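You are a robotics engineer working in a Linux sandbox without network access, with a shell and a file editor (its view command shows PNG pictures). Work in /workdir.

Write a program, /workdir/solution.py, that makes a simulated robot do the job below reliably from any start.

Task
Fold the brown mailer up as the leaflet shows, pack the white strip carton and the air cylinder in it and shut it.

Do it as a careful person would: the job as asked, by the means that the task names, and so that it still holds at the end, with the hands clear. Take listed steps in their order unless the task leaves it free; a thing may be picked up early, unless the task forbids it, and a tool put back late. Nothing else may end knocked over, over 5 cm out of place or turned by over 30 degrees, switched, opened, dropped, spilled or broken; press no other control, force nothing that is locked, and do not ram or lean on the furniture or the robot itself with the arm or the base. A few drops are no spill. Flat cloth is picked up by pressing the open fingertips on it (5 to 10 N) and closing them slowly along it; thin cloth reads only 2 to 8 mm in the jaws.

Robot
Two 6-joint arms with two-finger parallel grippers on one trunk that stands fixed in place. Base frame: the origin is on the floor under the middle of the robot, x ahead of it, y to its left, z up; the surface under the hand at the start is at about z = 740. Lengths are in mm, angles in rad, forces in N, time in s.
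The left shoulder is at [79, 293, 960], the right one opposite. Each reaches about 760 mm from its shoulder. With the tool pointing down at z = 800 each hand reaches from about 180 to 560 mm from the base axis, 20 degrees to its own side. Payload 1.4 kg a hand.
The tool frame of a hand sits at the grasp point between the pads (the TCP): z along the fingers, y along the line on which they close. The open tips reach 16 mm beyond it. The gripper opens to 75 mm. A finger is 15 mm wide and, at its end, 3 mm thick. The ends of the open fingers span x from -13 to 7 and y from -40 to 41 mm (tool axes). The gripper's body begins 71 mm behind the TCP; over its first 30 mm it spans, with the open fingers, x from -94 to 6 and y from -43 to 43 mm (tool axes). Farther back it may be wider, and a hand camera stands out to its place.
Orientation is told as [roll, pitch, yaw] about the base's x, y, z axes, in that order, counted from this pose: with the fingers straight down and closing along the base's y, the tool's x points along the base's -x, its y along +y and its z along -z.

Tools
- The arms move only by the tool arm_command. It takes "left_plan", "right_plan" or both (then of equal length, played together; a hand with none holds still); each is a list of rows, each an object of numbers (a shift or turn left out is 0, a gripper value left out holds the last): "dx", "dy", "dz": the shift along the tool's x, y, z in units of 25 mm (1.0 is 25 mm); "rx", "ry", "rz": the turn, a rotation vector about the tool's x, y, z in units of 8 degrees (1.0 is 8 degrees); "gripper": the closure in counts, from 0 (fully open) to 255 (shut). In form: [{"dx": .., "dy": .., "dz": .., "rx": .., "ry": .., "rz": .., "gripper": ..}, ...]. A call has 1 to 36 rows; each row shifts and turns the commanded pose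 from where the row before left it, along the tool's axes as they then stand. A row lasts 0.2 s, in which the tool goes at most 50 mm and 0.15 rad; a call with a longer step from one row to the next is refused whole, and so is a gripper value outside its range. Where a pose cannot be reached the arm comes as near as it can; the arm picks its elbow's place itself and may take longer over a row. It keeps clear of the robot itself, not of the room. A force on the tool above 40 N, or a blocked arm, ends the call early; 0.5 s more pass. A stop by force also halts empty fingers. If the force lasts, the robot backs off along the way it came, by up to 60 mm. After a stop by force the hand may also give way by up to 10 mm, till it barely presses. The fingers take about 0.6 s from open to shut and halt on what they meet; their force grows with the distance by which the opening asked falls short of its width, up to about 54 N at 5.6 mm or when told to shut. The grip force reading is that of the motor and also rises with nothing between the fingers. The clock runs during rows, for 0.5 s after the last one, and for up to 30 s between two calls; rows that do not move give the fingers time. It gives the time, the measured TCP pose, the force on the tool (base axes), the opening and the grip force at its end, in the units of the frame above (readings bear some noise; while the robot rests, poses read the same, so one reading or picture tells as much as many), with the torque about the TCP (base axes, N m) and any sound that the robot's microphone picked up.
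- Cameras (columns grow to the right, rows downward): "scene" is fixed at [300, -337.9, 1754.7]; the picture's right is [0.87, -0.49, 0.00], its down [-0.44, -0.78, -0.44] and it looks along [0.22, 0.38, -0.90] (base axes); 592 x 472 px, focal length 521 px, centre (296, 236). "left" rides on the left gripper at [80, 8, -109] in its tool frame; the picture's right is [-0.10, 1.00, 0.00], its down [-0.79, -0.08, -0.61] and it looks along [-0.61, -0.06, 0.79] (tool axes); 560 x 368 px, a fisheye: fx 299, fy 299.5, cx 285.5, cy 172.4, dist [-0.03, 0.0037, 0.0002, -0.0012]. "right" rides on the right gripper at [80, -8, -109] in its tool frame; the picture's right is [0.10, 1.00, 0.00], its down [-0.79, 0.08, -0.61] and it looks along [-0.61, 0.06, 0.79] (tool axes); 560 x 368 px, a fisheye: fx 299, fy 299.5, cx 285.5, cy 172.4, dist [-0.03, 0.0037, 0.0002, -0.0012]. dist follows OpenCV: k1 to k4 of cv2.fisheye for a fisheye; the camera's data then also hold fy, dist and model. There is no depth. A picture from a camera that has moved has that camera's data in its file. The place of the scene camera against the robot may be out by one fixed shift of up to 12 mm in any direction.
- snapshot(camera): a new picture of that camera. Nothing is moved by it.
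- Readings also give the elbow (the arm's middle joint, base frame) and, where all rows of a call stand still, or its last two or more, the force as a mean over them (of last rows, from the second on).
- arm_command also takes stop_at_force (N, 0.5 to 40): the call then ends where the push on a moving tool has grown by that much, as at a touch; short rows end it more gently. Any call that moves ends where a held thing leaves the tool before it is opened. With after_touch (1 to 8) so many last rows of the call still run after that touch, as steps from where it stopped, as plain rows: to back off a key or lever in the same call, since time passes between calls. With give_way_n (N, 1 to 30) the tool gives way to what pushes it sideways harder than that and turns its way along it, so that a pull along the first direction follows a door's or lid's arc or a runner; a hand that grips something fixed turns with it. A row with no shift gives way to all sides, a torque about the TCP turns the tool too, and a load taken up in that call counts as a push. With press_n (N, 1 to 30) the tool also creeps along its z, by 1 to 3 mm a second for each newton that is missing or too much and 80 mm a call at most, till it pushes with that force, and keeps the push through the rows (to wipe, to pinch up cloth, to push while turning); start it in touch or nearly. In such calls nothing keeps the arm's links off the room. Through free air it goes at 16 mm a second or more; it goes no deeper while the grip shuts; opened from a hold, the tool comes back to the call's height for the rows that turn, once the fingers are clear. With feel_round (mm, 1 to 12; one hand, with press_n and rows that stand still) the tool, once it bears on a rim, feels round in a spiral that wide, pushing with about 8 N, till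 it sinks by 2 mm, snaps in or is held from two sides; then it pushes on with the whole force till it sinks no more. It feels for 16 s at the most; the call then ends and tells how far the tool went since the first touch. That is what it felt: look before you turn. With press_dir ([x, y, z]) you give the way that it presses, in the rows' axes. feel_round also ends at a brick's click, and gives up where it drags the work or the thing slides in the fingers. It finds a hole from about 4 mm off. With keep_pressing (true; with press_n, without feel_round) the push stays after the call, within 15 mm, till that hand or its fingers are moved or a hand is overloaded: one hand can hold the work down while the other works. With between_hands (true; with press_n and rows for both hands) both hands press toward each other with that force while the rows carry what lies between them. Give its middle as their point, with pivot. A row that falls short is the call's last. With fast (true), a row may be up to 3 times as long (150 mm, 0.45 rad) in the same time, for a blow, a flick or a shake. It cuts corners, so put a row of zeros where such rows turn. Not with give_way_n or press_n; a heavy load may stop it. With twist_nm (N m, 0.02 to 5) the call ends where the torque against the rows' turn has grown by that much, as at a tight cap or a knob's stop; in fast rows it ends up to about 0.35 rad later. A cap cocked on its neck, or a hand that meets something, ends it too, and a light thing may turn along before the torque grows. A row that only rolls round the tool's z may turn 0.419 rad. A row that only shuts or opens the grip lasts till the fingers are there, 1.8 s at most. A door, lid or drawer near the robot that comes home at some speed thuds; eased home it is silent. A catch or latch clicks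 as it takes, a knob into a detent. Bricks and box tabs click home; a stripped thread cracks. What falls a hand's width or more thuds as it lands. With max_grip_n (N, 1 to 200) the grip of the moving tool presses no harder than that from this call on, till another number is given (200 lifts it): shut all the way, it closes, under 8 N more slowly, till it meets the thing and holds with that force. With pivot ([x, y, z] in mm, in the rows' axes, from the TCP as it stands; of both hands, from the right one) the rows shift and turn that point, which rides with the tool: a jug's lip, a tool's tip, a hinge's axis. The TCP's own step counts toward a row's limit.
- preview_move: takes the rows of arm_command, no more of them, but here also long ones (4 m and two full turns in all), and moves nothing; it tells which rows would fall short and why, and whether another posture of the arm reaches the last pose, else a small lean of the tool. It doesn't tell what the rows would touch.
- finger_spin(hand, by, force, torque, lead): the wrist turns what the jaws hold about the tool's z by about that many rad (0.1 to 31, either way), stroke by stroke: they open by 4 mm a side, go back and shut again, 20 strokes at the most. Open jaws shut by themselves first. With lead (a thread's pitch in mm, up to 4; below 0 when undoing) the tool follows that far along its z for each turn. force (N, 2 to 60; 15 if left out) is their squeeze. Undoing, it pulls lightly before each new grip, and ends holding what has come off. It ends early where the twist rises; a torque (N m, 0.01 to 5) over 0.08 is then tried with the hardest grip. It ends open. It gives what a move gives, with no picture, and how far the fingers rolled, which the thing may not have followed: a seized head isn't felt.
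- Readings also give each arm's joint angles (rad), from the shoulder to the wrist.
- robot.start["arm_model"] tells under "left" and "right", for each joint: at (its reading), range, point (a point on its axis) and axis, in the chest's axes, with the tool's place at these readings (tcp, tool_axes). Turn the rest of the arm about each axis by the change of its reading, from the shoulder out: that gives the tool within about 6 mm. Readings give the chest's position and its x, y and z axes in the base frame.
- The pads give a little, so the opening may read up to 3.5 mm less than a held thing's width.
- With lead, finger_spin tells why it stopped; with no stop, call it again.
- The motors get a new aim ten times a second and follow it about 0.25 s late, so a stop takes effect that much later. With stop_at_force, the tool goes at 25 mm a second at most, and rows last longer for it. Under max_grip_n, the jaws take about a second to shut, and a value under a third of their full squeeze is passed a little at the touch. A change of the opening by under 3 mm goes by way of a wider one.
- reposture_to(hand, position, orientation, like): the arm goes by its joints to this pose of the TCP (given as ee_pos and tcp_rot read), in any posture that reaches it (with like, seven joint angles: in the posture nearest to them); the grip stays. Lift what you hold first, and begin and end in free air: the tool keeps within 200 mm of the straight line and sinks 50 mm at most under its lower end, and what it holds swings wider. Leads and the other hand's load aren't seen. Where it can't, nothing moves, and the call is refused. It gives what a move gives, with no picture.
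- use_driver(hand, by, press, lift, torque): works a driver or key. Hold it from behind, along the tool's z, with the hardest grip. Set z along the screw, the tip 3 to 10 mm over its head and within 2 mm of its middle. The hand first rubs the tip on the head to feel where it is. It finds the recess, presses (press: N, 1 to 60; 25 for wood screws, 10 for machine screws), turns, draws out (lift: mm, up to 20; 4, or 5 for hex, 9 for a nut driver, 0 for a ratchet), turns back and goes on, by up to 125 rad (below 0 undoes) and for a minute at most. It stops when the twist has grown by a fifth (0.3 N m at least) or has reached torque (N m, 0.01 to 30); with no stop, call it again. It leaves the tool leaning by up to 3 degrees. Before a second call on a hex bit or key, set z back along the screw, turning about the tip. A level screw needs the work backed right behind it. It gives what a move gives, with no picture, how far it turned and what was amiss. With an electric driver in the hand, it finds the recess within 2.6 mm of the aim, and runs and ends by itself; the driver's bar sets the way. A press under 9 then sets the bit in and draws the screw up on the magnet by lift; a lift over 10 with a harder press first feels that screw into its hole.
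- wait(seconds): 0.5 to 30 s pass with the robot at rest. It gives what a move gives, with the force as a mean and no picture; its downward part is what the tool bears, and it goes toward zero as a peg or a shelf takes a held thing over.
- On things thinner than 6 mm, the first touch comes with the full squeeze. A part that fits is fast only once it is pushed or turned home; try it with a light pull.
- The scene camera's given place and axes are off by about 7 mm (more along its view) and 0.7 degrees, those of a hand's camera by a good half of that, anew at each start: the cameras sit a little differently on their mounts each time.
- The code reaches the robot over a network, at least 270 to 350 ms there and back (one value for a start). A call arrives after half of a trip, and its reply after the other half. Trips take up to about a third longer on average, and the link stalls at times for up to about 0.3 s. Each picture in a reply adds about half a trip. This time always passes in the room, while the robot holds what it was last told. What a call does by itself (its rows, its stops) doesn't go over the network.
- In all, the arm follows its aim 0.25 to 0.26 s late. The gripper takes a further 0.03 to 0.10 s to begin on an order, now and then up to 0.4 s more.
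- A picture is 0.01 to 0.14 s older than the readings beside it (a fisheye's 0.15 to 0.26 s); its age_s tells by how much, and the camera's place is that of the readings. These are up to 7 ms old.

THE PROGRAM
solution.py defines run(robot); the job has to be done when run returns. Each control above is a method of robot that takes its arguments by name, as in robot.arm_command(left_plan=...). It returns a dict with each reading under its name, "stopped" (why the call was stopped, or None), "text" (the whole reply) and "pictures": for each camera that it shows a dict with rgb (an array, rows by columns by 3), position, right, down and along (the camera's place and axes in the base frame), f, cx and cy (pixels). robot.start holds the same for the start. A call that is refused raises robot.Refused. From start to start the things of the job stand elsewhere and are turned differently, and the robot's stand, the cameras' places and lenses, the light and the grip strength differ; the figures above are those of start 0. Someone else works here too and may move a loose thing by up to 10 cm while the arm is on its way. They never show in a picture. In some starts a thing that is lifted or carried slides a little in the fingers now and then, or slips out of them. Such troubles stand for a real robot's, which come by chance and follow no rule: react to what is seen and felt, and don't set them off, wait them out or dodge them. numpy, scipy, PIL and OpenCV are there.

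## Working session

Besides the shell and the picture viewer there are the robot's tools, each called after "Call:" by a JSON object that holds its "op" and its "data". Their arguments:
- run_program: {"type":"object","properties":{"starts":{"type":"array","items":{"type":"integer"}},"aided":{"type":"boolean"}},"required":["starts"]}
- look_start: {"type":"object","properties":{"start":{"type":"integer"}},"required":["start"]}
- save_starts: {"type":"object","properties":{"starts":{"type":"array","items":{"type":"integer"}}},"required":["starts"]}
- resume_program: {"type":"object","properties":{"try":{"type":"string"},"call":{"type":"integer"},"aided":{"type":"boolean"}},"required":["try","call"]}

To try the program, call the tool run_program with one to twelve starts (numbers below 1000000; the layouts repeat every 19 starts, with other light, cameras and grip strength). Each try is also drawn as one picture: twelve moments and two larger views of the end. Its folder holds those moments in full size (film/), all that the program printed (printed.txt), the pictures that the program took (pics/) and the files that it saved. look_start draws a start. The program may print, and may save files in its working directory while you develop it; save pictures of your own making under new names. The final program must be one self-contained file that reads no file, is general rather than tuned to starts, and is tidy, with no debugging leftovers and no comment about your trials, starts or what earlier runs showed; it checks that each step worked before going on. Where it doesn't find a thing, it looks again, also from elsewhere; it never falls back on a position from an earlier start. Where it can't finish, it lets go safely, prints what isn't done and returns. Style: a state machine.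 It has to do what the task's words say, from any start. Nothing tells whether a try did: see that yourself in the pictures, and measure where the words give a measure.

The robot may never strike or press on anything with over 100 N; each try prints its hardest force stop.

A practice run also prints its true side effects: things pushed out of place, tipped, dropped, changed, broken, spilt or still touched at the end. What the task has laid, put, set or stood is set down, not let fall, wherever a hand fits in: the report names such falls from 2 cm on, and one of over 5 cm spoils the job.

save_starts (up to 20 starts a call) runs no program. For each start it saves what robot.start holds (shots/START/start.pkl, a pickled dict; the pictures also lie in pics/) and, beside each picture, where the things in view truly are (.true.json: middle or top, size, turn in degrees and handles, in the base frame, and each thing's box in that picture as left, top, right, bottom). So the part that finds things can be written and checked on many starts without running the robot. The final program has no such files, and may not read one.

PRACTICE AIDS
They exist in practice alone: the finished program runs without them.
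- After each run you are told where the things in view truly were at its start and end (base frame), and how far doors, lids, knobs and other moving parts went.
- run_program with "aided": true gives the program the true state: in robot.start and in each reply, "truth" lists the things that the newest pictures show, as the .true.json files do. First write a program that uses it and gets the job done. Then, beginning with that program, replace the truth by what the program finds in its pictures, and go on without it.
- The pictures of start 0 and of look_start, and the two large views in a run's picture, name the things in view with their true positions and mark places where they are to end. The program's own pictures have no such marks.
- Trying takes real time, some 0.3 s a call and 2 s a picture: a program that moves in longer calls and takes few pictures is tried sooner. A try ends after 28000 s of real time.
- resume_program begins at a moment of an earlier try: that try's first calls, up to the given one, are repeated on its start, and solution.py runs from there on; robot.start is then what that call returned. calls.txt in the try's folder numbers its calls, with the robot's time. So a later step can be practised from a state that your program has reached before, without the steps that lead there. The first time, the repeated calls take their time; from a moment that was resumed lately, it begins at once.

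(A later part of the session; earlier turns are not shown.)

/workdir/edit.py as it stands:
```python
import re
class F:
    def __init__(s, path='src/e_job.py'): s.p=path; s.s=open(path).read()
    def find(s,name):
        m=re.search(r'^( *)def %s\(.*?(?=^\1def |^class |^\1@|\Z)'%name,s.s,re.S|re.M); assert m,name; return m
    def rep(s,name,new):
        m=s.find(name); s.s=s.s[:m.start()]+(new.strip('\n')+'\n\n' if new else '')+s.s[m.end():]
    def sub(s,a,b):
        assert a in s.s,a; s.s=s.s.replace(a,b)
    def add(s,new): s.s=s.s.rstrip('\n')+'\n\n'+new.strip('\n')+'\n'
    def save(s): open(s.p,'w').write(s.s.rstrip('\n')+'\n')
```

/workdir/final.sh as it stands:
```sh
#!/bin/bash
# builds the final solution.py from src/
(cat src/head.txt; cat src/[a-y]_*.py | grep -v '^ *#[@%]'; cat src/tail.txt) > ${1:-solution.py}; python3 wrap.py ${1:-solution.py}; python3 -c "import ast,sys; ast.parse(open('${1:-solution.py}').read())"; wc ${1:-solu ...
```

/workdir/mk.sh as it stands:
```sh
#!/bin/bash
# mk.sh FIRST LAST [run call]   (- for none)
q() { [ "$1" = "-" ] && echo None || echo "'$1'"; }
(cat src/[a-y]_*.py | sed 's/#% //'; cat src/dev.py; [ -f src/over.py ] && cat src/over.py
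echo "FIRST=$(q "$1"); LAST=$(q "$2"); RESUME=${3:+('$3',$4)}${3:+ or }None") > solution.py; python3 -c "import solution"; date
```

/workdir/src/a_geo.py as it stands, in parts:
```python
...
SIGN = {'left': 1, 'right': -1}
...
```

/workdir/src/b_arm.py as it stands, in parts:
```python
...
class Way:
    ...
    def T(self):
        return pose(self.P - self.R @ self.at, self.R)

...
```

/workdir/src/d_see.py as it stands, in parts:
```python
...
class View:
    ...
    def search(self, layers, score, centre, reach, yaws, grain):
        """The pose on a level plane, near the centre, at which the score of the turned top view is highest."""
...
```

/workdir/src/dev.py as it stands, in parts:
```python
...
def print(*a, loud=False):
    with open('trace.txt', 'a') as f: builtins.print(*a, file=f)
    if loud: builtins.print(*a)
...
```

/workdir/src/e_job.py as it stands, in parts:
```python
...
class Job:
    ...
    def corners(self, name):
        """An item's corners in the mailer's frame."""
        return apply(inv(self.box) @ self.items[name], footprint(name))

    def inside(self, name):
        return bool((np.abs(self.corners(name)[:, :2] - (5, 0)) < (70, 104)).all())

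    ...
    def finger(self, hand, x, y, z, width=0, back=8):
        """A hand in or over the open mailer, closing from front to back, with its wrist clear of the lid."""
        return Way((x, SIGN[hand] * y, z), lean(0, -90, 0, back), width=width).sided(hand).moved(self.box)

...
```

```bash
cd /workdir; sed -n '83,125p;186,232p;283,322p;370,446p;925,1001p' src/e_job.py
```

```text
class Job:
    def __init__(self, robot):
        self.arms = Arms(robot)
        self.eyes = Eyes(self.arms)
        self.box, self.angles, self.items, self.outcomes = np.eye(4), {}, {}, [{}]
        self.visits = collections.Counter()
        self.hampered = False                       # whether an arm is always in the scene camera's way
        self.bearing = dict.fromkeys(HANDS, 2)      # how hard a prying fingertip bears on the table

    def work(self):
        """Runs the states. After trouble the hands let go, the mailer is looked at and the state is tried again."""
        state, upset = 'survey', False
        faults = (Trouble, self.arms.robot.Refused, ValueError, LookupError, ArithmeticError, StopIteration, cv2.error)
        while state != 'done' and self.visits[state] < VISITS:
            self.visits[state] += 1
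            try:
                if upset:
                    self.let_go()
                    if state != 'survey':
                        self.outcomes.reverse()
                        self.see(shift=20, turn=8)
                state, upset = self.step(state), False
            except faults as trouble:
                print(f'{state}: {trouble}')
                upset = True
        try:
            self.stand_aside() if state == 'done' else self.let_go()
        except faults as trouble:
            print(f'The hands may not be clear: {trouble}')
        print('The mailer is packed and shut.' if state == 'done' else 'Not done: ' + ', '.join(STATES[STATES.index(state):]))

    def step(self, state):
        name, *what = state.split()
        return getattr(self, name)(*what)

    @property
    def frame(self):
        """The mailer's frame, turned by quarters to lie about as the robot's does."""
        return self.box @ pose(R=rz(-90 * round(yaw_of(self.box) / 90)))

    @property
    def walled(self):
        return 'left outer' in self.angles
                raise Trouble('the mailer does not look as it should')
        self.angles, self.outcomes = fit.angles, [{}]
        self.moved_to(fit.box)

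    def moved_to(self, box):
        """Notes the mailer's new pose. What lies in it has gone along."""
        self.items.update({name: box @ inv(self.box) @ place for name, place in self.items.items() if self.inside(name)})
        self.box = box

    def overviews(self):
        """Pictures of the scene camera with the arms swung to ever other places, first to where they hide least."""
        self.stand_aside()
        swing = lambda h, deg: about(self.arms.model[h].root[:3, 3], (0, 0, 1), deg)
        balls = {h: np.array(self.eyes.limbs(h)) for h in HANDS}
        shade = lambda h, deg: self.eyes.shade(np.c_[apply(swing(h, deg), balls[h][:, :3]), balls[h][:, 3]]) + abs(deg) / 1000
        for degs in zip(*[sorted(SWINGS[h], key=functools.partial(shade, h)) for h in HANDS]):
            arcs = {h: [ASIDE[h].moved(swing(h, s * deg)) for s in (0, .5, 1)] for h, deg in zip(HANDS, degs) if deg}
            if arcs:
                self.arms.go(arcs, rest=1)
            view = self.eyes.look('scene')
            if arcs:
                self.arms.go({h: arc[::-1] for h, arc in arcs.items()})
            yield view

    def other_views(self):
        """Pictures of the mailer with the arms away, then from each hand, then with the arms elsewhere."""
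        self.stand_aside()
        overviews = self.overviews()
        if not self.hampered:
            yield next(overviews)
        for h in HANDS:
            self.arms.travel(h, CLOSE_UP.sided(h), rest=1)
            view = self.eyes.look(h)
            self.arms.travel(h, ASIDE[h])
            yield view
        yield from overviews

    def let_go(self):
        """Opens jaws that may hold the card, backs the hands out along their fingers and stands aside."""
        for h in HANDS:
            way = self.arms.way[h].by_tip().but(width=OPEN * (self.arms.width(h) > 1))
            back = way.but(P=way.P - 45 * way.R[:, 2])
            if way.P[2] < TABLE + 240:
                self.arms.go({h: [way, back if self.arms.reaches(h, back) else way]}, step=12, max_grip_n=200)
        self.stand_aside()
        self.arms.anchor()

    def find(self, name):
        """Looks for an item all over the table: with the scene camera, then with the hand's camera."""
        for view in self.overviews():
            self.eyes.note_room(view.bare() | ndimage.binary_dilation(view.cover(self.box, self.angles), iterations=4))
            place = self.match(view, name, (450, 200 * SIGN[ITEM_HAND[name]]), 400)
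            if place is not None:
                break
        else:
            place = self.scan(name)
        self.items[name] = place
        self.eyes.note_room(ndimage.binary_dilation(view.fill([view.pixels(apply(place, footprint(name, 22)))]), iterations=4))

    def scan(self, name):
        """An item's pose, sought with its hand's camera from high over the table, and last in the mailer."""
        hand = ITEM_HAND[name]
        for way in (way.sided(hand) for way in SCANS):
            self.arms.travel(hand, way, rest=1)
            place = self.look_at(name, way.P + 130 * unit(-way.R[:, 0] * (1, 1, 0)), 220)
            if place is not None:
                return place
        if self.walled:
            self.arms.travel(hand, ASIDE[hand])
            self.rise(hand)
            place = self.look_inside(name)
        if place is None:
            raise Trouble(f'the {name} was not found')
        return place

    def fits(self, way):
        """Whether a hand stays clear of the mailer's side walls and its lid, once they stand."""
        x, y, z = apply(inv(self.box) @ way.T, np.vstack([HAND_EDGES, HAND_CORNERS])).T
        walls = (np.abs(x) < 65) & (np.abs(np.abs(y) - 100) < 12) & (z < 74)
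        lid = (x > 55) & (np.abs(y) < 150) & (z < 240)
        return not (self.walled and (walls | lid).any())

    def corners(self, name):
        """An item's corners in the mailer's frame."""
        return apply(inv(self.box) @ self.items[name], footprint(name))

    def inside(self, name):
    def pick(self, name, goals):
        """Takes an item for one of the goals. Gives the hand's ways at both places, and that goal."""
        hand, width = ITEM_HAND[name], ITEMS[name][1]
        for attempt in range(6):
            place = self.items[name]
            _, lookout, grip, end, goal = self.holds(name, goals)
            if grip is None:
                raise Trouble(f'the {name} lies out of reach')
            self.arms.travel(hand, lookout, rest=1)
            seen = self.look_at(name, place[:3, 3], 110)
            if seen is not None:
                self.items[name] = seen @ pose(R=rz(180 * (abs(yaw_of(inv(place) @ seen)) > 90)))
                if gap(place, self.items[name])[0] > 20 or gap(place, self.items[name])[1] > .17:
                    continue
            elif attempt % 3 < 2:
                self.find(name)
                continue
            start, wide = grip.moved(self.items[name]), width + 22 if abs(grip.R[1, 2]) > .1 else OPEN
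            self.arms.go({hand: [start.but(width=wide).shifted(0, 0, 45), start]}, step=22, rest=1)
            self.arms.go({hand: [start.but(width=0)]}, rest=3, max_grip_n=30)
            if abs(self.arms.width(hand) - width) < 6:
                return start, end, goal
            self.arms.go({hand: [start.but(width=wide)]}, rest=2, max_grip_n=200)
            self.arms.go({hand: [start.shifted(z=85)]})
            self.find(name)
        raise Trouble(f'the {name} could not be picked up')

    def set_down(self, name, way, room):
        """Lowers a held item the last bit, opens the jaws by `room` and lifts the hand."""
        hand = ITEM_HAND[name]
        self.arms.go({hand: [way.but(push=(0, 0, -2))]}, step=8, rest=1)
        self.arms.go({hand: [way.but(width=min(ITEMS[name][1] + room, OPEN))]}, rest=2, max_grip_n=200)
        self.arms.go({hand: [way.shifted(z=30), way.shifted(z=95)]}, step=20)

    def carrying_height(self, name, start, stop):
        """How high the held item goes between two ways: over bare table low, in case it slips."""
        half = self.arms.halfway(ITEM_HAND[name], start, stop)
        ways = [a.toward(b, s) for a, b in ((start, half), (half, stop)) for s in np.linspace(0, 1, 8)]
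        swept = Floor.cells(*[apply(way.T @ inv(start.T) @ self.items[name], footprint(name, 8)) for way in ways])
        mailer = Floor.cells(apply(self.box, [(x, y, 0) for x, y in band(-75, 75, 115)]))
        bare = self.eyes.clear(Floor.POINTS[swept]).mean() > .99 and not (swept & mailer).any()
        return next((z for z in (35, 60) if bare and max(self.eyes.risk(way.shifted(z=z - 10)) for way in ways) < 10), 95)

    def beside_wing(self, name, end):
        """The way beside a way in the mailer at which the hand can turn its item without meeting the lid's wing."""
        side, (_, y, z) = SIGN[ITEM_HAND[name]], apply(inv(self.box), end.P)
        return end.but(P=apply(self.box, (-10, side * (230 + max(0, side * y)), z)))

    def transfer(self, name, goals, packing=False):
        """Picks an item up and sets it down at one of the goals. Into the mailer it goes over the side wall."""
        hand = ITEM_HAND[name]
        for _ in range(6):
            start, end, goal = self.pick(name, goals)
            stop = self.beside_wing(name, end) if packing else end
            low = self.carrying_height(name, start, stop)
            high = 85 if packing else low
            try:
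                self.arms.go({hand: [start.shifted(z=low)]}, step=30, keep=True)
                self.arms.travel(hand, stop.shifted(z=low), keep=True)
                self.arms.go({hand: [stop.shifted(z=high), end.shifted(z=high), end.shifted(z=14)]}, step=25, keep=True)
                if self.arms.width(hand) > ITEMS[name][1] - 6:
                    self.items[name] = goal
                    return self.set_down(name, end, 8 if packing else 30)
            except Slip:
                pass
            except Trouble:
                if abs(self.arms.width(hand) - ITEMS[name][1]) < 6:
                    self.arms.go({hand: [self.arms.way[hand].but(P=(*self.arms.way[hand].P[:2], start.P[2] + 85))]})
                    self.arms.travel(hand, start.shifted(z=85))
                    self.set_down(name, start, 30)
                raise
            self.find(name)
            self.arms.anchor()
            if packing and self.inside(name):
                return self.rise(hand)
        raise Trouble(f'the {name} keeps slipping out of the jaws')

    def bring_near(self, name, goals):
        """Parks an item anew if it can't be taken well with the grip that the goals need. Tells whether it did.

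        If the mailer is in the hand's way even for that, it is slid to the other side first.
        """
        cost = self.holds(name, goals).cost
        if cost < 80:
            return False
        spots = self.parking(name, Floor.cells(WORK_AREA), PARKS[name])
        easiest = self.holds(name, spots).cost
        if min(cost, easiest) == math.inf:
            self.find(name)
            self.slide(pose((0, -75 * SIGN[ITEM_HAND[name]], 0)) @ on_table(*STRAIGHT))
            self.review()
        elif easiest + 20 > cost or self.visits[f'pack {name}'] > 3 and cost < math.inf:
            return False
        self.transfer(name, spots)
        return True

    def finger(self, hand, x, y, z, width=0, back=8):
        """A hand in or over the open mailer, closing from front to back, with its wrist clear of the lid."""
        return Way((x, SIGN[hand] * y, z), lean(0, -90, 0, back), width=width).sided(hand).moved(self.box)

    def shift(self, name):
        """Takes an item in the mailer, lifts it a little and sets it down at its place.

        One that leans on the side wall swivels level in the jaws as it is set down.
        """
        hand, width, place = ITEM_HAND[name], ITEMS[name][1], inv(self.box) @ self.items[name]
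        turn = about(self.items[name][:3, 3], (0, 0, 1), wrap(yaw_of(place) - 90, 180))
        grip = lambda T, z, wide: self.finger(hand, T[0, 3], T[1, 3] + 25 * SIGN[hand], z, wide, 11 if name == 'carton' else 4)
        height = place[2, 3] - 25 * SIGN[hand] * place[1, 2] / place[2, 2]
        start, end = grip(place, height + 10, width + 12 + height / 4).moved(turn), grip(PACKING[name][0], 11, None)
        self.arms.travel(hand, self.finger(hand, -10, 45 * SIGN[hand], 110))
        self.arms.go({hand: [start.shifted(z=70), start]}, step=15, rest=1)
        self.arms.go({hand: [start.but(width=0)]}, rest=3, max_grip_n=30)
        if abs(self.arms.width(hand) - width) < 6:
            self.arms.go({hand: [start.but(width=None).shifted(z=14), end.shifted(z=height + 13)]}, step=8)
            self.items[name] = self.box @ PACKING[name][0]
            self.set_down(name, end, 8)
        else:
            self.set_down(name, start, 12)

    def push_back(self, name):
        """Spreads the jaws between the front wall and the item, which slides it to the back wall."""
        hand, x = ITEM_HAND[name], self.corners(name)[:, 0].min() - 15
        at = lambda x, z, width=0: self.finger(hand, x, 0, z, width)
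        self.arms.travel(hand, at(x, 95))
        self.arms.go({hand: [at(x, 12)]}, step=20)
        self.arms.go({hand: [at(-25, 12, 14), at(-20, 12, 29), at(-15, 12, 44)]}, step=3, rest=2)
        self.arms.go({hand: [at(-16, 13, 26), at(-16, 20), at(-12, 95)]}, step=25)
        self.items[name] = self.box @ pose((32, 0, 0), rz(90))

    def pack(self, name):
        """Sets an item down in the mailer, clear of where the wings come down. The carton goes to the back."""
        hand, (place, front) = ITEM_HAND[name], PACKING[name]
        x, y, z = self.corners(name).T
        if self.inside(name) and x.min() > front and z.max() < 25:
            return 'pack cylinder' if name == 'carton' else 'wing left'
        self.ready()
        if not self.inside(name):
            goals = [(0, self.box @ place)]
            if self.bring_near(name, goals):
                return f'pack {name}'
            self.transfer(name, goals, packing=True)
        elif name == 'carton' and x.min() > -35 and abs(y.mean() - place[1, 3]) < 12 and z.max() < 25:
            self.push_back(name)
        else:
            self.shift(name)
        seen = self.look_inside(name)
        self.review()
        if seen is None:
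            self.find(name)
        else:
            self.items[name] = seen
        return f'pack {name}'
```

```bash
cd /workdir; cat q6.py; awk '/def find_leaning/{f=1} f{print; n++} n>22{exit}' src/d_see.py; sed -n 1,42p src/e_job.py
```

```text
from rp import *
j=at('069_start199',304,check=True); j.arms.robot.compare=lambda *a:None
print(j.angles.keys())
j.items['carton']=j.box@pose((12,-31.5,36),rx(-27)@rz(-98))
print(j.inside('carton'), j.corners('carton').round())
j.arms.width=lambda h:45
j.shift('carton')
j.eyes.note_room(np.ones((472,592),bool))
for T in (pose((12,-150,40),rx(30)@rz(-92)),pose((8,-70,52),rx(-45)@rz(-92))):
    j.items['carton']=j.box@T; print(j.inside('carton'), j.holds('carton',[(0,j.box@PACKING['carton'][0])]).cost)
    def find_leaning(self, name, box):
        """The same for an item that leans on the side wall over which it is carried, from inside or from outside."""
        side, matches = SIGN[ITEM_HAND[name]], []
        for slant in (27, 38, 50, -27, -38, -50):
            uphill = side * np.sign(slant)
            slope = box @ pose((0, side * 101 - uphill * 4, 68), rx(side * slant)) @ pose((0, -uphill * 45, -TABLE))
            view = copy.copy(self)
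            view.T = inv(slope) @ self.T
            value, place = view.find_item(name, (0, 0), 55)
            stands = abs(apply(slope @ place, footprint(name))[:, 2].min() - TABLE) < 18
            matches.append((value * stands, slope @ place))
        return max(matches, key=lambda match: match[0])

    def bare(self):
        """Where the picture shows bare table."""
        light = cv2.GaussianBlur(self.rgb.mean(-1), (0, 0), 1)
        rough = cv2.morphologyEx(light, cv2.MORPH_GRADIENT, np.ones((3, 3)))
        return ndimage.median_filter(self.free & (light > .6) & (rough < .07) & (cv2.blur(np.ptp(self.rgb, axis=-1), (3, 3)) < .12), 3)

    def finger_end(self, uv):
        """The pixel at which the dark finger ends that is expected near uv, or None."""
        x0, y0, zoom = int(uv[0]) - 28, int(uv[1]) - 24, 4
        grey = cv2.resize(self.rgb[y0:y0 + 60, x0:x0 + 56].max(-1), None, fx=zoom, fy=zoom, interpolation=cv2.INTER_CUBIC)


# ---------------------------------------------------------------- the job

SIDEWAYS = (340, -55, 90)      # where the mailer lies while its front and back walls are raised
STRAIGHT = (374, 10, 0)        # and where it stands from then on
COLUMN = 102                   # how far the blank keeps from the robot's axis
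WORK_AREA = [(100, -130), (300, -315), (465, -315), (570, -265), (575, -205), (790, -205), (790, 235), (574, 235), (570, 285), (470, 345), (325, 345), (100, 130)]
PARKS = {'carton': (555, -300), 'cylinder': (535, 340)}
STOPOVERS = {'carton': (400, -240), 'cylinder': (400, 280)}
SCANS = [Way((x, y, TABLE + 265), ry(-12) @ aim(heading), width=OPEN)
         for x, y, heading in ((420, 330, 0), (320, 330, 0), (320, 270, 70), (370, 60, 70), (370, 120, 0))]
ASIDE = {'left': Way((300, 410, 1045), aim(0, 22), width=OPEN), 'right': Way((230, -540, 1045), aim(-40, 22), width=OPEN)}
SWINGS = {'left': (0, 30, 60, -30), 'right': (0, -30, 30, 60)}      # how far an arm may swing from there
CLOSE_UP = Way((330, 220, TABLE + 265), ry(-6) @ aim(-62, 19), width=OPEN)
BESIDE = Way((-45, 200, 130), lean(20, 0, 15))
SIDE_VIEW = Way((-20, 200, 110), lean(50, -90), width=OPEN)
BY_FLAP = Way((15, 200, 225), lean(40, 80, 15), width=50)
OVER_LID = [Way((-25, 170, 110), lean(25), width=0), Way((-40, 170, 215), lean(10, 0, 20)), Way((-20, 120, 258), lean(10, 0, 35)), Way((10, 0, 258), lean(20, 0, 35))]
# Where each item is set down in the mailer, and how far forward it may end.
# It is set down aslant, for the wrist to clear the lid.
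PACKING = {'carton': (pose((8, 5, CARD + 4), ry(-10) @ rz(90)), 1), 'cylinder': (pose((-18, 0, CARD + 1.5), ry(-5) @ rz(90)), -48)}
BEND = 110                     # how far the left hand turns the tuck flap
WEDGE = 28                     # how far from the flap's crease a jaw bears on the lid
WEDGE_FLAP = 113               # the flap's angle from which on it stays between the jaws
WEDGE_TILT = 115               # the lid's angle at which that hand is upright
SKID = 6                       # how far the mailer slides back while its flap is bent
MATCH = .72                    # how well an item's print has to be matched
MATCH_INSIDE = .55             # the same in the shade of the mailer's walls
OPEN_VIEW = .85                # how much of the blank's outline the scene camera has to see past the arms
FIT = .7                       # how much of the mailer's outline has to be borne out
CLEARLY = 70                   # how many more pixels a less likely outcome has to explain
PINCH = 0.3                    # the opening to ask for on card
VISITS = 10                    # how often a state is entered at most
STATES = ['survey', 'clear_table', 'turn_blank', 'crease_back', 'crease_front', 'back_wall', 'front_wall', 'turn_back',
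          'ears right', 'ears left', 'square', 'crease_side left', 'roll_side left', 'crease_side right', 'roll_side right',
          'pack carton', 'pack cylinder', 'wing left', 'wing right', 'tuck', 'shut']
Fit = collections.namedtuple('Fit', 'overlap share box angles')
Hold = collections.namedtuple('Hold', 'cost lookout grip end goal')
FRONT, BACK, SIDE = (59, 121.5), (59, 122, 237, 293), (103.4, 166.4, 173.2, 234.7)
```

```bash
cd /workdir; grep -n "^ITEMS" src/*.py; cat > ed_x.py <<'EOF'
from edit import F
f=F('src/e_job.py')
f.sub("""        return bool((np.abs(self.corners(name)[:, :2] - (5, 0)) < (70, 104)).all())""",
"""        return bool((np.abs(self.corners(name).mean(0)[:2]) < (60, 92)).all())""")
f.sub("""        grip = lambda T, z, wide: self.finger(hand, T[0, 3], T[1, 3] + 25 * SIGN[hand], z, wide, 11 if name == 'carton' else 4)
        height = place[2, 3] - 25 * SIGN[hand] * place[1, 2] / place[2, 2]
""","""        off = SIGN[hand] * np.clip(25 - SIGN[hand] * place[1, 3], 0, 25)
        grip = lambda T, z, wide: self.finger(hand, T[0, 3], T[1, 3] + off, z, wide, 11 if name == 'carton' else 4)
        height = place[2, 3] - off * place[1, 2] / place[2, 2]
""")
f.sub("""        if self.inside(name) and x.min() > front and z.max() < 25:""",
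"""        if self.inside(name) and x.min() > front and np.abs(y).max() < 92 and z.max() < 25:""")
f.save()
EOF
python3 ed_x.py; mv src/over.py old/over_071.py; ./mk.sh - -; timeout 300 python3 q6.py 2>&1 | tail -15
```

```text
src/c_box.py:7:ITEMS = {'carton': (150, 45, 20), 'cylinder': (113, 32, 19)}
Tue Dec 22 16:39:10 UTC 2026
dict_keys(['back', 'lid', 'tilt', 'front', 'right front ear', 'right back ear', 'left front ear', 'left back ear', 'left outer', 'left top', 'left inner', 'right outer', 'right top', 'right inner'])
True [[   0.   37.    1.]
 [ -21.  -95.   68.]
 [  24. -100.   71.]
 [  45.   32.    4.]]
 1 744.7 shift:12     r-box=1(finger-/flap)
 2 746.4 shift:13     r-box=1(yawmotor/flap)
 3 748.7 shift:15     r-box=2(yawmotor/flap)
 4 751.2 set_down:3   r-box=4(finger+/left top)
 5 752.7 set_down:4   r-box=1(finger+/front)
False 0.0
True 30.0
```

```bash
cd /workdir; ls -d runs/07* tries/07* 2>/dev/null | head -30; ls
```

```text
runs/070_start224
runs/070_start240
runs/070_start241
runs/070_start242
runs/070_start243
runs/070_start244
runs/070_start245
runs/070_start246
runs/070_start247
runs/070_start248
runs/070_start249
runs/070_start250
runs/071_start105
runs/071_start199
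runs/071_start202
runs/071_start209
runs/071_start224
runs/071_start225
runs/071_start229
runs/071_start233
runs/071_start234
__pycache__
arm1.py
bl.py
bot1.py
box.py
bw.py
by.py
cal12.py
cams.py
ck.py
cv.py
cy.py
cy2.py
dr.py
dr2.py
e1.py
e2.py
e3.py
e60.py
e61.py
e62.py
e63.py
e66.py
e67.py
e68.py
e69.py
ed.py
ed1.py
ed2.py
ed3.py
ed4.py
ed_x.py
edit.py
ends.py
final.sh
geo.py
hl.py
kin.py
lf.py
lf2.py
lf3.py
lib0.py
low.pkl
lp.py
lt.sh
mk.sh
mont.py
mont2.py
mot0.py
o1.txt
o2.txt
old
oor.py
p1.py
p10.py
p11.py
p12.py
p13.py
p14.py
p15.py
p16.py
p17.py
p2.py
p3.py
p4.py
p5.py
p6.py
p7.py
p8.py
p9.py
ph.py
pics
plan.py
pr.py
q1.py
q2.py
q3.py
q4.py
q5.py
q6.py
q7.py
q8.py
q9.py
rp.py
runs
s1.py
sh1.py
sh2.py
sh3.py
shots
shut.pkl
solution.py
src
st.py
st2.py
start0
t1.py
tape.py
tk.py
tk2.py
tk3.py
tk4.py
tk5.py
tr.sh
v1.py
v2.py
v3.py
v4.py
vis0.py
wg.py
wrap.py
```

```bash
cd /workdir; ls runs/070_start241; grep -n "def compare_item" -A10 src/dev.py; grep -h -i "carton" runs/071_start{105,234,224}/printed.txt runs/069_start20*/printed.txt | cut -c1-160 | head -50; sed -n 1002,1026p src/e_job.py
```

```text
calls.txt
film
film.png
pics
printed.txt
solution.py
46:    def compare_item(s, name, value, place):
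47-        o = ['   item', name, '%.2f' % value, '(%.0f,%.0f,%.0f)' % (*place[:2, 3], yaw_of(place))]
48-        for t in s.truth().get('truth', []):
49-            if t['name'] == {'carton': 'white strip carton', 'cylinder': 'air cylinder'}[name] and s.G is not None:
50-                D = inv(s.G @ on_table(*t['centre'][:2], t['yaw'])) @ place; o.append('err(%.1f,%.1f,%.1f)' % (*D[:2, 3], wrap(yaw_of(D), 180)))
51-        print(*o)
52-    def __getattr__(s, name):
53-        def call(**k):
54-            s.n += 1
55-            r = getattr(s.robot, name)(**k); j = s.job
56-            f = sys._getframe(1)

    def wing(self, hand):
        """Leads a wing round with the tip of one jaw and squeezes it against the lid, which the other jaw backs."""
        def lead(angle, push=0, off=2, width=None):
            way = on_panel('left wing', (172, 131), {**self.angles, 'left wing': angle}, lean(60, 88), push, off)
            width = width or on_panel('lid', (172, 0), self.angles, DOWN).P[0] - way.P[0]
            return way.but(at=(3, width / 2, 16), width=width)
        if self.angles.get(f'{hand} wing', 0) > 62:
            return 'wing right' if hand == 'left' else 'tuck'
        self.ready()
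        self.expect({f'{hand} wing': 83, 'back': 86, 'front': 83})
        self.hold(OTHER[hand], -18, CARD + ITEMS['cylinder'][2])
        first = lead(0, 0, 22, width=30)
        self.move({hand: [first.shifted(-50, 75, 10), first.shifted(0, 55, 5), first]})
        #@ **{hand + ' wing': 70}
        self.move({hand: [lead(0, 0, 5, width=30), lead(30, 2.5, 5, width=45), lead(70, 2, 3, 56)]}, step=8)
        #@ **{hand + ' wing': 135}
        self.firmly(hand, [lead(90, 1.5, width=52), lead(105, 1.5), lead(120, 1), lead(135)], step=5)
        self.move({hand: [lead(153)]}, step=5)
        self.arms.wait(7)
        #@ **{hand + ' wing': 80}
        self.move({hand: [lead(120, width=48), lead(95, width=56), lead(80, 0, 8, width=60), lead(80, 0, 50, width=60)]}, step=12)
        self.review()
        return f'wing {hand}'
```

```bash
cd /workdir; cat tr.sh; ls runs/071_start105; python3 - <<'EOF'
import glob,pickle,re
for d in sorted(glob.glob('runs/06[89]_*')+glob.glob('runs/071_*')):
    import os
    fs=[f for f in os.listdir(d) if f.endswith('.txt') and f not in('calls.txt',)]
    for f in fs:
        L=[l.rstrip() for l in open(d+'/'+f) if 'item ' in l]
        L=[l for l in L if re.search(r'\((3[3-9]\d|4[0-2]\d),-?\d\d?,',l)]
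        if L: print(d,f,[l.strip()[5:50] for l in L][:4])
EOF
```

```text
#!/bin/bash
# tr.sh DIR FROM [N] [width]
sed -n "/^== .* $2/,\$p" runs/$1*/trace.txt | head -${3:-60} | cut -c1-${4:-200}
calls.txt
film
film.png
log.pkl
pics
printed.txt
solution.py
trace.txt
runs/068_start183 trace.txt ['carton 0.76 (395,16,92) err(-0.8,-0.8,0.3)', 'carton 0.72 (420,17,93) err(-2.8,-1.9,0.8)', 'cylinder 0.88 (362,17,-87) err(-11.5,0.6,-0.2']
runs/068_start184 trace.txt ['carton 0.75 (395,21,92) err(-1.6,-0.4,0.4)', 'carton 0.74 (422,23,92) err(-2.3,-2.4,-0.6)', 'cylinder 0.87 (367,16,-87) err(-13.4,2.3,-0.1']
runs/068_start199 trace.txt ['carton 0.76 (400,17,92) err(0.7,-0.3,0.2)', 'carton 0.74 (425,18,92) err(0.5,-1.0,0.2)', 'cylinder 0.88 (369,14,-86) err(-9.7,-2.3,0.2)']
runs/068_start200 trace.txt ['carton 0.75 (401,22,88) err(0.3,-0.5,-0.8)', 'carton 0.73 (425,21,87) err(-0.0,-3.2,-0.3)', 'cylinder 0.87 (367,26,-89) err(-9.1,-0.2,0.2)']
runs/068_start202 trace.txt ['carton 0.76 (399,10,93) err(0.1,0.1,-0.1)', 'carton 0.72 (423,10,93) err(-2.8,-1.0,-0.1)', 'cylinder 0.87 (368,10,97) err(-13.2,1.6,0.9)']
runs/068_start203 trace.txt ['carton 0.74 (402,14,92) err(-1.3,-0.1,-0.7)', 'carton 0.73 (427,16,92) err(-2.4,-2.5,-0.7)', 'cylinder 0.87 (375,14,-86) err(-12.9,-0.1,0.3']
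runs/068_start204 trace.txt ['carton 0.73 (403,8,90) err(0.6,0.1,-0.6)', 'carton 0.70 (427,6,90) err(-2.0,-0.9,0.4)', 'cylinder 0.86 (371,10,-89) err(-10.7,-1.8,-0.']
runs/068_start211 trace.txt ['carton 0.74 (399,8,-92) err(2.8,2.2,-1.1)', 'carton 0.77 (424,8,-89) err(4.9,4.2,-1.1)', 'cylinder 0.88 (368,9,-90) err(-11.2,-2.1,-0.6']
runs/068_start213 trace.txt ['carton 0.74 (398,8,-90) err(2.6,-1.4,-0.5)', 'carton 0.79 (423,12,-86) err(-1.0,0.0,0.5)', 'cylinder 0.89 (366,10,-87) err(-12.0,-0.5,0.5']
runs/068_start221 trace.txt ['carton 0.74 (401,12,90) err(-0.5,-0.6,-0.8)', 'carton 0.73 (425,14,93) err(-2.0,-0.7,0.2)', 'cylinder 0.87 (371,14,-87) err(-12.1,1.1,-0.8']
runs/069_start198 trace.txt ['carton 0.75 (397,23,-89) err(0.4,2.9,-1.1)', 'carton 0.76 (420,24,-87) err(1.8,4.9,-1.6)', 'cylinder 0.87 (362,22,-85) err(-8.2,-2.1,-1.1']
runs/069_start199 trace.txt ['carton 0.77 (398,11,92) err(0.9,-1.4,-0.8)', 'carton 0.75 (425,11,92) err(-1.0,-2.5,0.2)', 'cylinder 0.88 (366,6,-87) err(-8.7,-2.4,-0.3)']
runs/069_start202 trace.txt ['carton 0.76 (395,8,93) err(-1.3,-1.5,-0.0)', 'carton 0.54 (394,6,110) err(-4.1,25.0,16.0)', 'carton 0.83 (419,13,94) err(0.8,-0.7,0.5)', 'cylinder 0.87 (364,13,96) err(-12.7,0.4,0.5)']
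runs/069_start209 trace.txt ['carton 0.75 (398,9,92) err(-0.3,-0.4,1.1)', 'carton 0.73 (424,9,88) err(-1.5,-1.5,-0.9)', 'cylinder 0.87 (369,11,-89) err(-11.4,3.0,1.1)']
runs/069_start225 trace.txt ['carton 0.74 (402,23,-90) err(3.2,2.4,-0.3)', 'carton 0.75 (427,24,-87) err(3.8,2.5,0.7)', 'cylinder 0.87 (371,25,-87) err(-13.2,1.8,0.7)']
runs/069_start229 trace.txt ['carton 0.75 (397,18,90) err(0.1,-1.0,-0.4)', 'carton 0.73 (418,18,88) err(0.3,-2.5,-0.9)', 'cylinder 0.87 (360,22,-87) err(-12.6,0.8,0.6)']
runs/069_start233 trace.txt ['carton 0.77 (407,19,-89) err(1.0,3.8,0.9)', 'cylinder 0.88 (373,23,-87) err(-12.4,2.6,-0.6']
runs/069_start234 trace.txt ['carton 0.73 (407,20,-93) err(2.2,0.7,-0.3)', 'carton 0.74 (429,19,-92) err(3.2,2.7,-0.8)', 'cylinder 0.88 (372,21,-92) err(-11.3,0.2,-0.8']
runs/069_start239 trace.txt ['carton 0.75 (400,27,-90) err(2.5,1.5,0.0)', 'carton 0.77 (425,27,-87) err(2.9,2.1,1.0)', 'cylinder 0.87 (370,27,-86) err(-11.9,1.5,0.5)']
runs/071_start105 trace.txt ['carton 0.73 (396,30,90) err(0.1,-2.9,-0.6)', 'carton 0.53 (395,28,112) err(-3.7,24.4,16.9)', 'carton 0.78 (420,32,94) err(-2.1,-1.4,-0.1)', 'cylinder 0.86 (361,26,-87) err(-9.3,-0.1,0.4)']
runs/071_start199 trace.txt ['carton 0.52 (371,-2,108) err(8.4,23.6,18.2)', 'carton 0.56 (378,22,94) err(30.5,17.9,3.7)', 'carton 0.66 (394,-1,90) err(2.6,-0.7,-0.3)', 'carton 0.76 (399,12,90) err(0.5,-2.0,-1.3)']
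runs/071_start202 trace.txt ['carton 0.48 (382,-25,118) err(10.8,16.2,25.4)', 'carton 0.55 (375,2,93) err(38.9,21.7,-0.1)', 'carton 0.48 (416,-36,130) err(5.1,13.5,25.9)', 'carton 0.48 (364,-27,115) err(11.9,16.5,24.4)']
runs/071_start209 trace.txt ['carton 0.78 (405,-63,94) err(-8.0,-5.9,4.1)', 'carton 0.51 (377,-7,87) err(48.0,21.3,-3.4)', 'carton 0.82 (429,-65,102) err(-7.2,-5.9,5.1)', 'carton 0.59 (400,-32,102) err(29.1,19.7,5.1)']
runs/071_start224 trace.txt ['carton 0.77 (403,14,90) err(0.6,-1.2,-0.2)', 'cylinder 0.88 (374,13,-87) err(-7.9,-2.7,0.8)']
runs/071_start225 trace.txt ['carton 0.75 (400,16,92) err(-0.4,-2.3,1.1)', 'carton 0.71 (420,17,92) err(-1.0,-1.9,-0.9)', 'cylinder 0.88 (362,58,96) err(-10.9,0.3,0.1)', 'cylinder 0.70 (361,56,-84) err(-9.1,-1.2,0.6)']
runs/071_start229 trace.txt ['carton 0.86 (403,11,90) err(1.2,-0.4,-0.4)', 'carton 0.75 (405,12,92) err(0.4,-1.4,0.1)', 'carton 0.71 (428,12,92) err(-0.5,-2.8,-0.9)', 'cylinder 0.36 (424,-25,-42) err(165.8,61.3,43']
runs/071_start233 trace.txt ['carton 0.70 (399,23,-89) err(1.4,2.2,-0.1)', 'carton 0.76 (384,14,-89) err(2.3,2.3,-0.1)', 'carton 0.77 (409,17,-87) err(1.4,1.9,-0.6)', 'cylinder 0.80 (347,62,-86) err(-11.5,0.6,0.9)']
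runs/071_start234 trace.txt ['carton 0.70 (401,17,-93) err(3.4,0.3,-1.3)', 'carton 0.74 (423,17,-92) err(3.4,3.6,-0.8)', 'cylinder 0.89 (364,15,-92) err(-11.1,-0.2,-0.']
```

```bash
cd /workdir; ./final.sh; grep -n -E "#%|#@|truth|compare|pickle|open\(" solution.py; python3 -c "import solution; print(solution.run)"; python3 -m pyflakes solution.py 2>/dev/null | head; cp solution.py old/final_072.py; rm -rf old/src_072; cp -r src old/src_072; head -30 solution.py; tail -8 solution.py
```

```text
  2093  13477 108393 solution.py
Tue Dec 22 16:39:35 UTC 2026
<function run at 0x7f3e7377e2a0>
"""Folds a roll-end mailer from its flat blank, packs a carton and an air cylinder in it and shuts it.

The job is a state machine (see STATES and Job.work). A state does one step, looks at the mailer and is entered again;
it passes on to the next state only once what is seen, felt or heard shows that its step has worked.

The arms are soft and their readings are off, so they and the cameras are first calibrated on views of the flat blank.
Card springs back, so each crease is bent past its goal and held there for a while. Lengths are in mm, forces in N, and
angles in degrees unless they belong to joints or rotation vectors.
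"""
import collections
import contextlib
import copy
import functools
import itertools
import math
import re

import cv2
import numpy as np
from scipy import ndimage
from scipy.optimize import least_squares

HANDS = ('left', 'right')
OTHER = {'left': 'right', 'right': 'left'}
SIGN = {'left': 1, 'right': -1}
TABLE = 740.0


class Trouble(Exception):
    """A step did not work."""
            raise Trouble('the lid is not seen to stay down')
        self.move({'right': [self.wedge_grip(181, 0, tilt=0).shifted(z=z) for z in (70, 25)]})
        self.press_lid(0, 20)
        return 'shut'


def run(robot):
    Job(robot).work()
```

Call:
{"op": "run_program", "data": {"starts": [251,252,253,254,255,256,257,258,259,260,261,262]}}

```text
start 251: the program ran to its end; ended at 1001 s after 414 calls; force stops 0; side effects: none; picture: runs/072_start251/film.png
truly, at the start (base frame, mm): brown mailer middle [255.0, -80.0, 742.0], turned -103.0 degrees; white strip carton middle [517.0, -266.0, 752.0], turned -74.0 degrees; brown mailer inside top [259.0, -81.0, 743.0], turned -103.0 degrees; air cylinder middle [358.0, 289.0, 749.0], turned -55.0 degrees; green plug gauge middle [382.0, -528.0, 782.0], turned -90.0 degrees; yellow oil bottle middle [412.0, -602.0, 790.0], turned -90.0 degrees; red plug gauge middle [382.0, -458.0, 782.0], turned -90.0 degrees; brown mailer left wall top middle [295.0, 86.0, 742.0], turned to -0.0 degrees (shut 90.0, open 0.0); brown mailer left outer wall middle [287.0, 52.0, 742.0], turned to -0.0 degrees (shut 90.0, open 0.0); brown mailer left inner wall middle [303.0, 119.0, 742.0], turned to -0.0 degrees (shut 90.0, open 0.0); brown mailer left front ear middle [198.0, 64.0, 742.0], turned to -0.0 degrees (shut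 90.0, open 0.0); brown mailer left back ear middle [371.0, 22.0, 742.0], turned to 0.0 degrees (shut 90.0, open 0.0); brown mailer front wall middle [167.0, -59.0, 742.0], turned to -0.0 degrees (shut 90.0, open 0.0); brown mailer back wall middle [343.0, -101.0, 742.0], turned to -0.0 degrees (shut 90.0, open 0.0); brown mailer left lid wing middle [457.0, -9.0, 741.0], turned to 0.0 degrees (shut 90.0, open 0.0); brown mailer right inner wall middle [208.0, -278.0, 742.0], turned to -0.0 degrees (shut 90.0, open 0.0)
truly, at the end (base frame, mm): brown mailer middle [396.0, 12.0, 741.0], turned -93.0 degrees; green plug gauge middle [382.0, -528.0, 782.0], turned -90.0 degrees; red plug gauge middle [382.0, -458.0, 782.0], turned -90.0 degrees; leaflet middle [195.0, 611.0, 873.0], turned 180.0 degrees; yellow oil bottle middle [412.0, -602.0, 790.0], turned -90.0 degrees; brown mailer left wall top middle [401.0, 112.0, 805.0], turned to 80.7 degrees (shut 90.0, open 0.0); brown mailer left front ear middle [365.0, 114.0, 774.0], turned to 89.6 degrees (shut 90.0, open 0.0); brown mailer left outer wall middle [401.0, 116.0, 773.0], turned to 89.6 degrees (shut 90.0, open 0.0); brown mailer left inner wall middle [401.0, 109.0, 775.0], turned to 98.6 degrees (shut 90.0, open 0.0)
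truly, parts that move: brown mailer left wall top turns from 90 (shut) to 0 (open) degrees: -0 at the start, -0 to 82.5 on the way, 80.7 at the end; brown mailer left outer wall turns from 90 (shut) to 0 (open) degrees: -0 at the start, -0 to 90.5 on the way, 89.6 at the end; brown mailer left inner wall turns from 90 (shut) to 0 (open) degrees: -0 at the start, -0 to 130.4 on the way, 98.6 at the end; brown mailer left front ear turns from 90 (shut) to 0 (open) degrees: -0 at the start, -8.7 to 145 on the way, 89.6 at the end; brown mailer left back ear turns from 90 (shut) to 0 (open) degrees: 0 at the start, -8.9 to 142.1 on the way, 89.5 at the end; brown mailer front wall turns from 90 (shut) to 0 (open) degrees: -0 at the start, -0 to 139.1 on the way, 83.5 at the end; brown mailer back wall turns from 90 (shut) to 0 (open) degrees: -0 at the start, -0 to 139.2 on the way, 88.5 at the end; brown mailer left lid wing turns from 90 (shut) to 0 (open) degrees: 0 at the start, -0.1 to 144.8 on the way, 89.1 at the end
The mailer is packed and shut.

start 252: the program ran to its end; ended at 1279 s after 562 calls; force stops 1, the hardest at 40 N; side effects: none; picture: runs/072_start252/film.png
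truly, at the start (base frame, mm): brown mailer middle [429.0, -18.0, 742.0], turned -124.0 degrees; white strip carton middle [568.0, -300.0, 752.0], turned 80.0 degrees; brown mailer inside top [432.0, -20.0, 743.0], turned -124.0 degrees; air cylinder middle [364.0, 274.0, 749.0], turned 88.0 degrees; brown mailer front wall middle [354.0, 33.0, 742.0], turned to 0.0 degrees (shut 90.0, open 0.0); brown mailer left front ear middle [426.0, 137.0, 742.0], turned to -0.0 degrees (shut 90.0, open 0.0); red plug gauge middle [532.0, -508.0, 782.0], turned -90.0 degrees; green plug gauge middle [532.0, -578.0, 782.0], turned -90.0 degrees; brown mailer left outer wall middle [505.0, 94.0, 742.0], turned to -0.0 degrees (shut 90.0, open 0.0); brown mailer right front ear middle [284.0, -72.0, 741.0], turned to 0.0 degrees (shut 90.0, open 0.0); brown mailer left wall top middle [524.0, 122.0, 742.0], turned to -0.0 degrees (shut 90.0, open 0.0); brown mailer left inner wall middle [544.0, 151.0, 742.0], turned to -0.0 degrees (shut 90.0, open 0.0); yellow oil bottle middle [562.0, -652.0, 790.0], turned -90.0 degrees; brown mailer right outer wall middle [353.0, -129.0, 741.0], turned to 0.0 degrees (shut 90.0, open 0.0); brown mailer back wall middle [503.0, -69.0, 742.0], turned to -0.0 degrees (shut 90.0, open 0.0); brown mailer left back ear middle [573.0, 36.0, 742.0], turned to 0.0 degrees (shut 90.0, open 0.0)
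truly, at the end (base frame, mm): brown mailer middle [488.0, 49.0, 741.0], turned -95.0 degrees; white strip carton middle [520.0, 56.0, 753.0], turned -96.0 degrees; brown mailer inside top [492.0, 49.0, 743.0], turned -95.0 degrees; air cylinder middle [468.0, 67.0, 752.0], turned 81.0 degrees; leaflet middle [345.0, 561.0, 873.0], turned 180.0 degrees; brown mailer left lid wing middle [518.0, 140.0, 852.0], turned to 88.4 degrees (shut 90.0, open 0.0); green plug gauge middle [532.0, -578.0, 782.0], turned -90.0 degrees; brown mailer left wall top middle [497.0, 149.0, 805.0], turned to 77.3 degrees (shut 90.0, open 0.0); red plug gauge middle [532.0, -508.0, 782.0], turned -90.0 degrees; brown mailer left front ear middle [462.0, 152.0, 773.0], turned to 89.5 degrees (shut 90.0, open 0.0); brown mailer tuck flap middle [487.0, 50.0, 921.0], turned to 55.1 degrees (shut 90.0, open 0.0); brown mailer left outer wall middle [497.0, 153.0, 773.0], turned to 89.7 degrees (shut 90.0, open 0.0); brown mailer left inner wall middle [497.0, 145.0, 775.0], turned to 101.9 degrees (shut 90.0, open 0.0)
truly, parts that move: brown mailer front wall turns from 90 (shut) to 0 (open) degrees: 0 at the start, -0.1 to 137.7 on the way, 85.9 at the end; brown mailer left front ear turns from 90 (shut) to 0 (open) degrees: -0 at the start, -6.1 to 149.4 on the way, 89.5 at the end; brown mailer left outer wall turns from 90 (shut) to 0 (open) degrees: -0 at the start, -0.7 to 90.5 on the way, 89.7 at the end; brown mailer right front ear turns from 90 (shut) to 0 (open) degrees: 0 at the start, -6.1 to 145.1 on the way, 89.5 at the end; brown mailer left wall top turns from 90 (shut) to 0 (open) degrees: -0 at the start, -0.1 to 79.9 on the way, 77.3 at the end; brown mailer left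 inner wall turns from 90 (shut) to 0 (open) degrees: -0 at the start, -0.2 to 131.7 on the way, 101.9 at the end; brown mailer right outer wall turns from 90 (shut) to 0 (open) degrees: 0 at the start, 0 to 90.5 on the way, 89.6 at the end; brown mailer back wall turns from 90 (shut) to 0 (open) degrees: -0 at the start, -0 to 138.5 on the way, 86.1 at the end
turn_blank: a move was cut short (stopped in row 13 (left hand): the force on the tool passed its limit at 40 N (the readings are from after the stop); the commanded pose is now the measured one)
tuck: lid and flap are not between the jaws
tuck: lid and flap are not between the jaws
tuck: the front wall was missed
tuck: the front wall was missed
tuck: a pose is out of the right arm's reach
tuck: a pose is out of the right arm's reach
tuck: a pose is out of the right arm's reach
tuck: a pose is out of the right arm's reach
tuck: a pose is out of the right arm's reach
tuck: a pose is out of the right arm's reach
Not done: tuck, shut

start 253: the program ran to its end; ended at 1026 s after 414 calls; force stops 1, the hardest at 40 N; side effects: none; picture: runs/072_start253/film.png
truly, at the start (base frame, mm): brown mailer middle [302.0, 124.0, 742.0], turned -57.0 degrees; white strip carton middle [429.0, -245.0, 750.0], turned -133.0 degrees; brown mailer inside top [305.0, 126.0, 743.0], turned -57.0 degrees; air cylinder middle [419.0, 320.0, 752.0], turned -64.0 degrees; green plug gauge middle [432.0, -478.0, 782.0], turned -90.0 degrees; red plug gauge middle [432.0, -408.0, 782.0], turned -90.0 degrees; yellow oil bottle middle [462.0, -552.0, 790.0], turned -90.0 degrees; brown mailer left back ear middle [307.0, 279.0, 742.0], turned to 0.0 degrees (shut 90.0, open 0.0); brown mailer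 back wall middle [378.0, 174.0, 741.0], turned to -0.0 degrees (shut 90.0, open 0.0); brown mailer left outer wall middle [228.0, 237.0, 742.0], turned to 0.0 degrees (shut 90.0, open 0.0); brown mailer left lid wing middle [389.0, 320.0, 741.0], turned to -0.0 degrees (shut 90.0, open 0.0); brown mailer left wall top middle [209.0, 266.0, 742.0], turned to -0.0 degrees (shut 90.0, open 0.0); brown mailer lid middle [452.0, 223.0, 741.0], turned to -0.0 degrees (shut 90.0, open 0.0); brown mailer left inner wall middle [190.0, 295.0, 742.0], turned to -0.0 degrees (shut 90.0, open 0.0); brown mailer left front ear middle [158.0, 180.0, 741.0], turned to 0.0 degrees (shut 90.0, open 0.0); brown mailer front wall middle [227.0, 74.0, 742.0], turned to 0.0 degrees (shut 90.0, open 0.0)
truly, at the end (base frame, mm): brown mailer middle [408.0, 15.0, 741.0], turned -92.0 degrees; green plug gauge middle [432.0, -478.0, 782.0], turned -90.0 degrees; leaflet middle [245.0, 661.0, 873.0], turned 180.0 degrees; yellow oil bottle middle [462.0, -552.0, 790.0], turned -90.0 degrees; red plug gauge middle [432.0, -408.0, 782.0], turned -90.0 degrees; brown mailer left wall top middle [412.0, 115.0, 805.0], turned to 80.0 degrees (shut 90.0, open 0.0); brown mailer left front ear middle [375.0, 116.0, 774.0], turned to 89.6 degrees (shut 90.0, open 0.0); brown mailer left outer wall middle [412.0, 118.0, 773.0], turned to 89.6 degrees (shut 90.0, open 0.0); brown mailer left inner wall middle [412.0, 111.0, 775.0], turned to 99.2 degrees (shut 90.0, open 0.0)
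truly, parts that move: brown mailer left back ear turns from 90 (shut) to 0 (open) degrees: 0 at the start, -9 to 143.7 on the way, 89.5 at the end; brown mailer back wall turns from 90 (shut) to 0 (open) degrees: -0 at the start, -0 to 139.2 on the way, 87.4 at the end; brown mailer left outer wall turns from 90 (shut) to 0 (open) degrees: 0 at the start, 0 to 90.6 on the way, 89.6 at the end; brown mailer left lid wing turns from 90 (shut) to 0 (open) degrees: -0 at the start, -0 to 151 on the way, 89.1 at the end; brown mailer left wall top turns from 90 (shut) to 0 (open) degrees: -0 at the start, -0.4 to 81.8 on the way, 80 at the end; brown mailer lid turns from 90 (shut) to 0 (open) degrees: -0 at the start, -0 to 94.9 on the way, 94.9 at the end; brown mailer left inner wall turns from 90 (shut) to 0 (open) degrees: -0 at the start, -0.6 to 130.6 on the way, 99.2 at the end; brown mailer left front ear turns from 90 (shut) to 0 (open) degrees: 0 at the start, -7.6 to 148.9 on the way, 89.6 at the end
turn_blank: a move was cut short (stopped in row 22 (left hand): the force on the tool passed its limit at 40 N (the readings are from after the stop); the commanded pose is now the measured one)
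The mailer is packed and shut.

start 254: the program ran to its end; ended at 1136 s after 485 calls; force stops 0; side effects: none; picture: runs/072_start254/film.png
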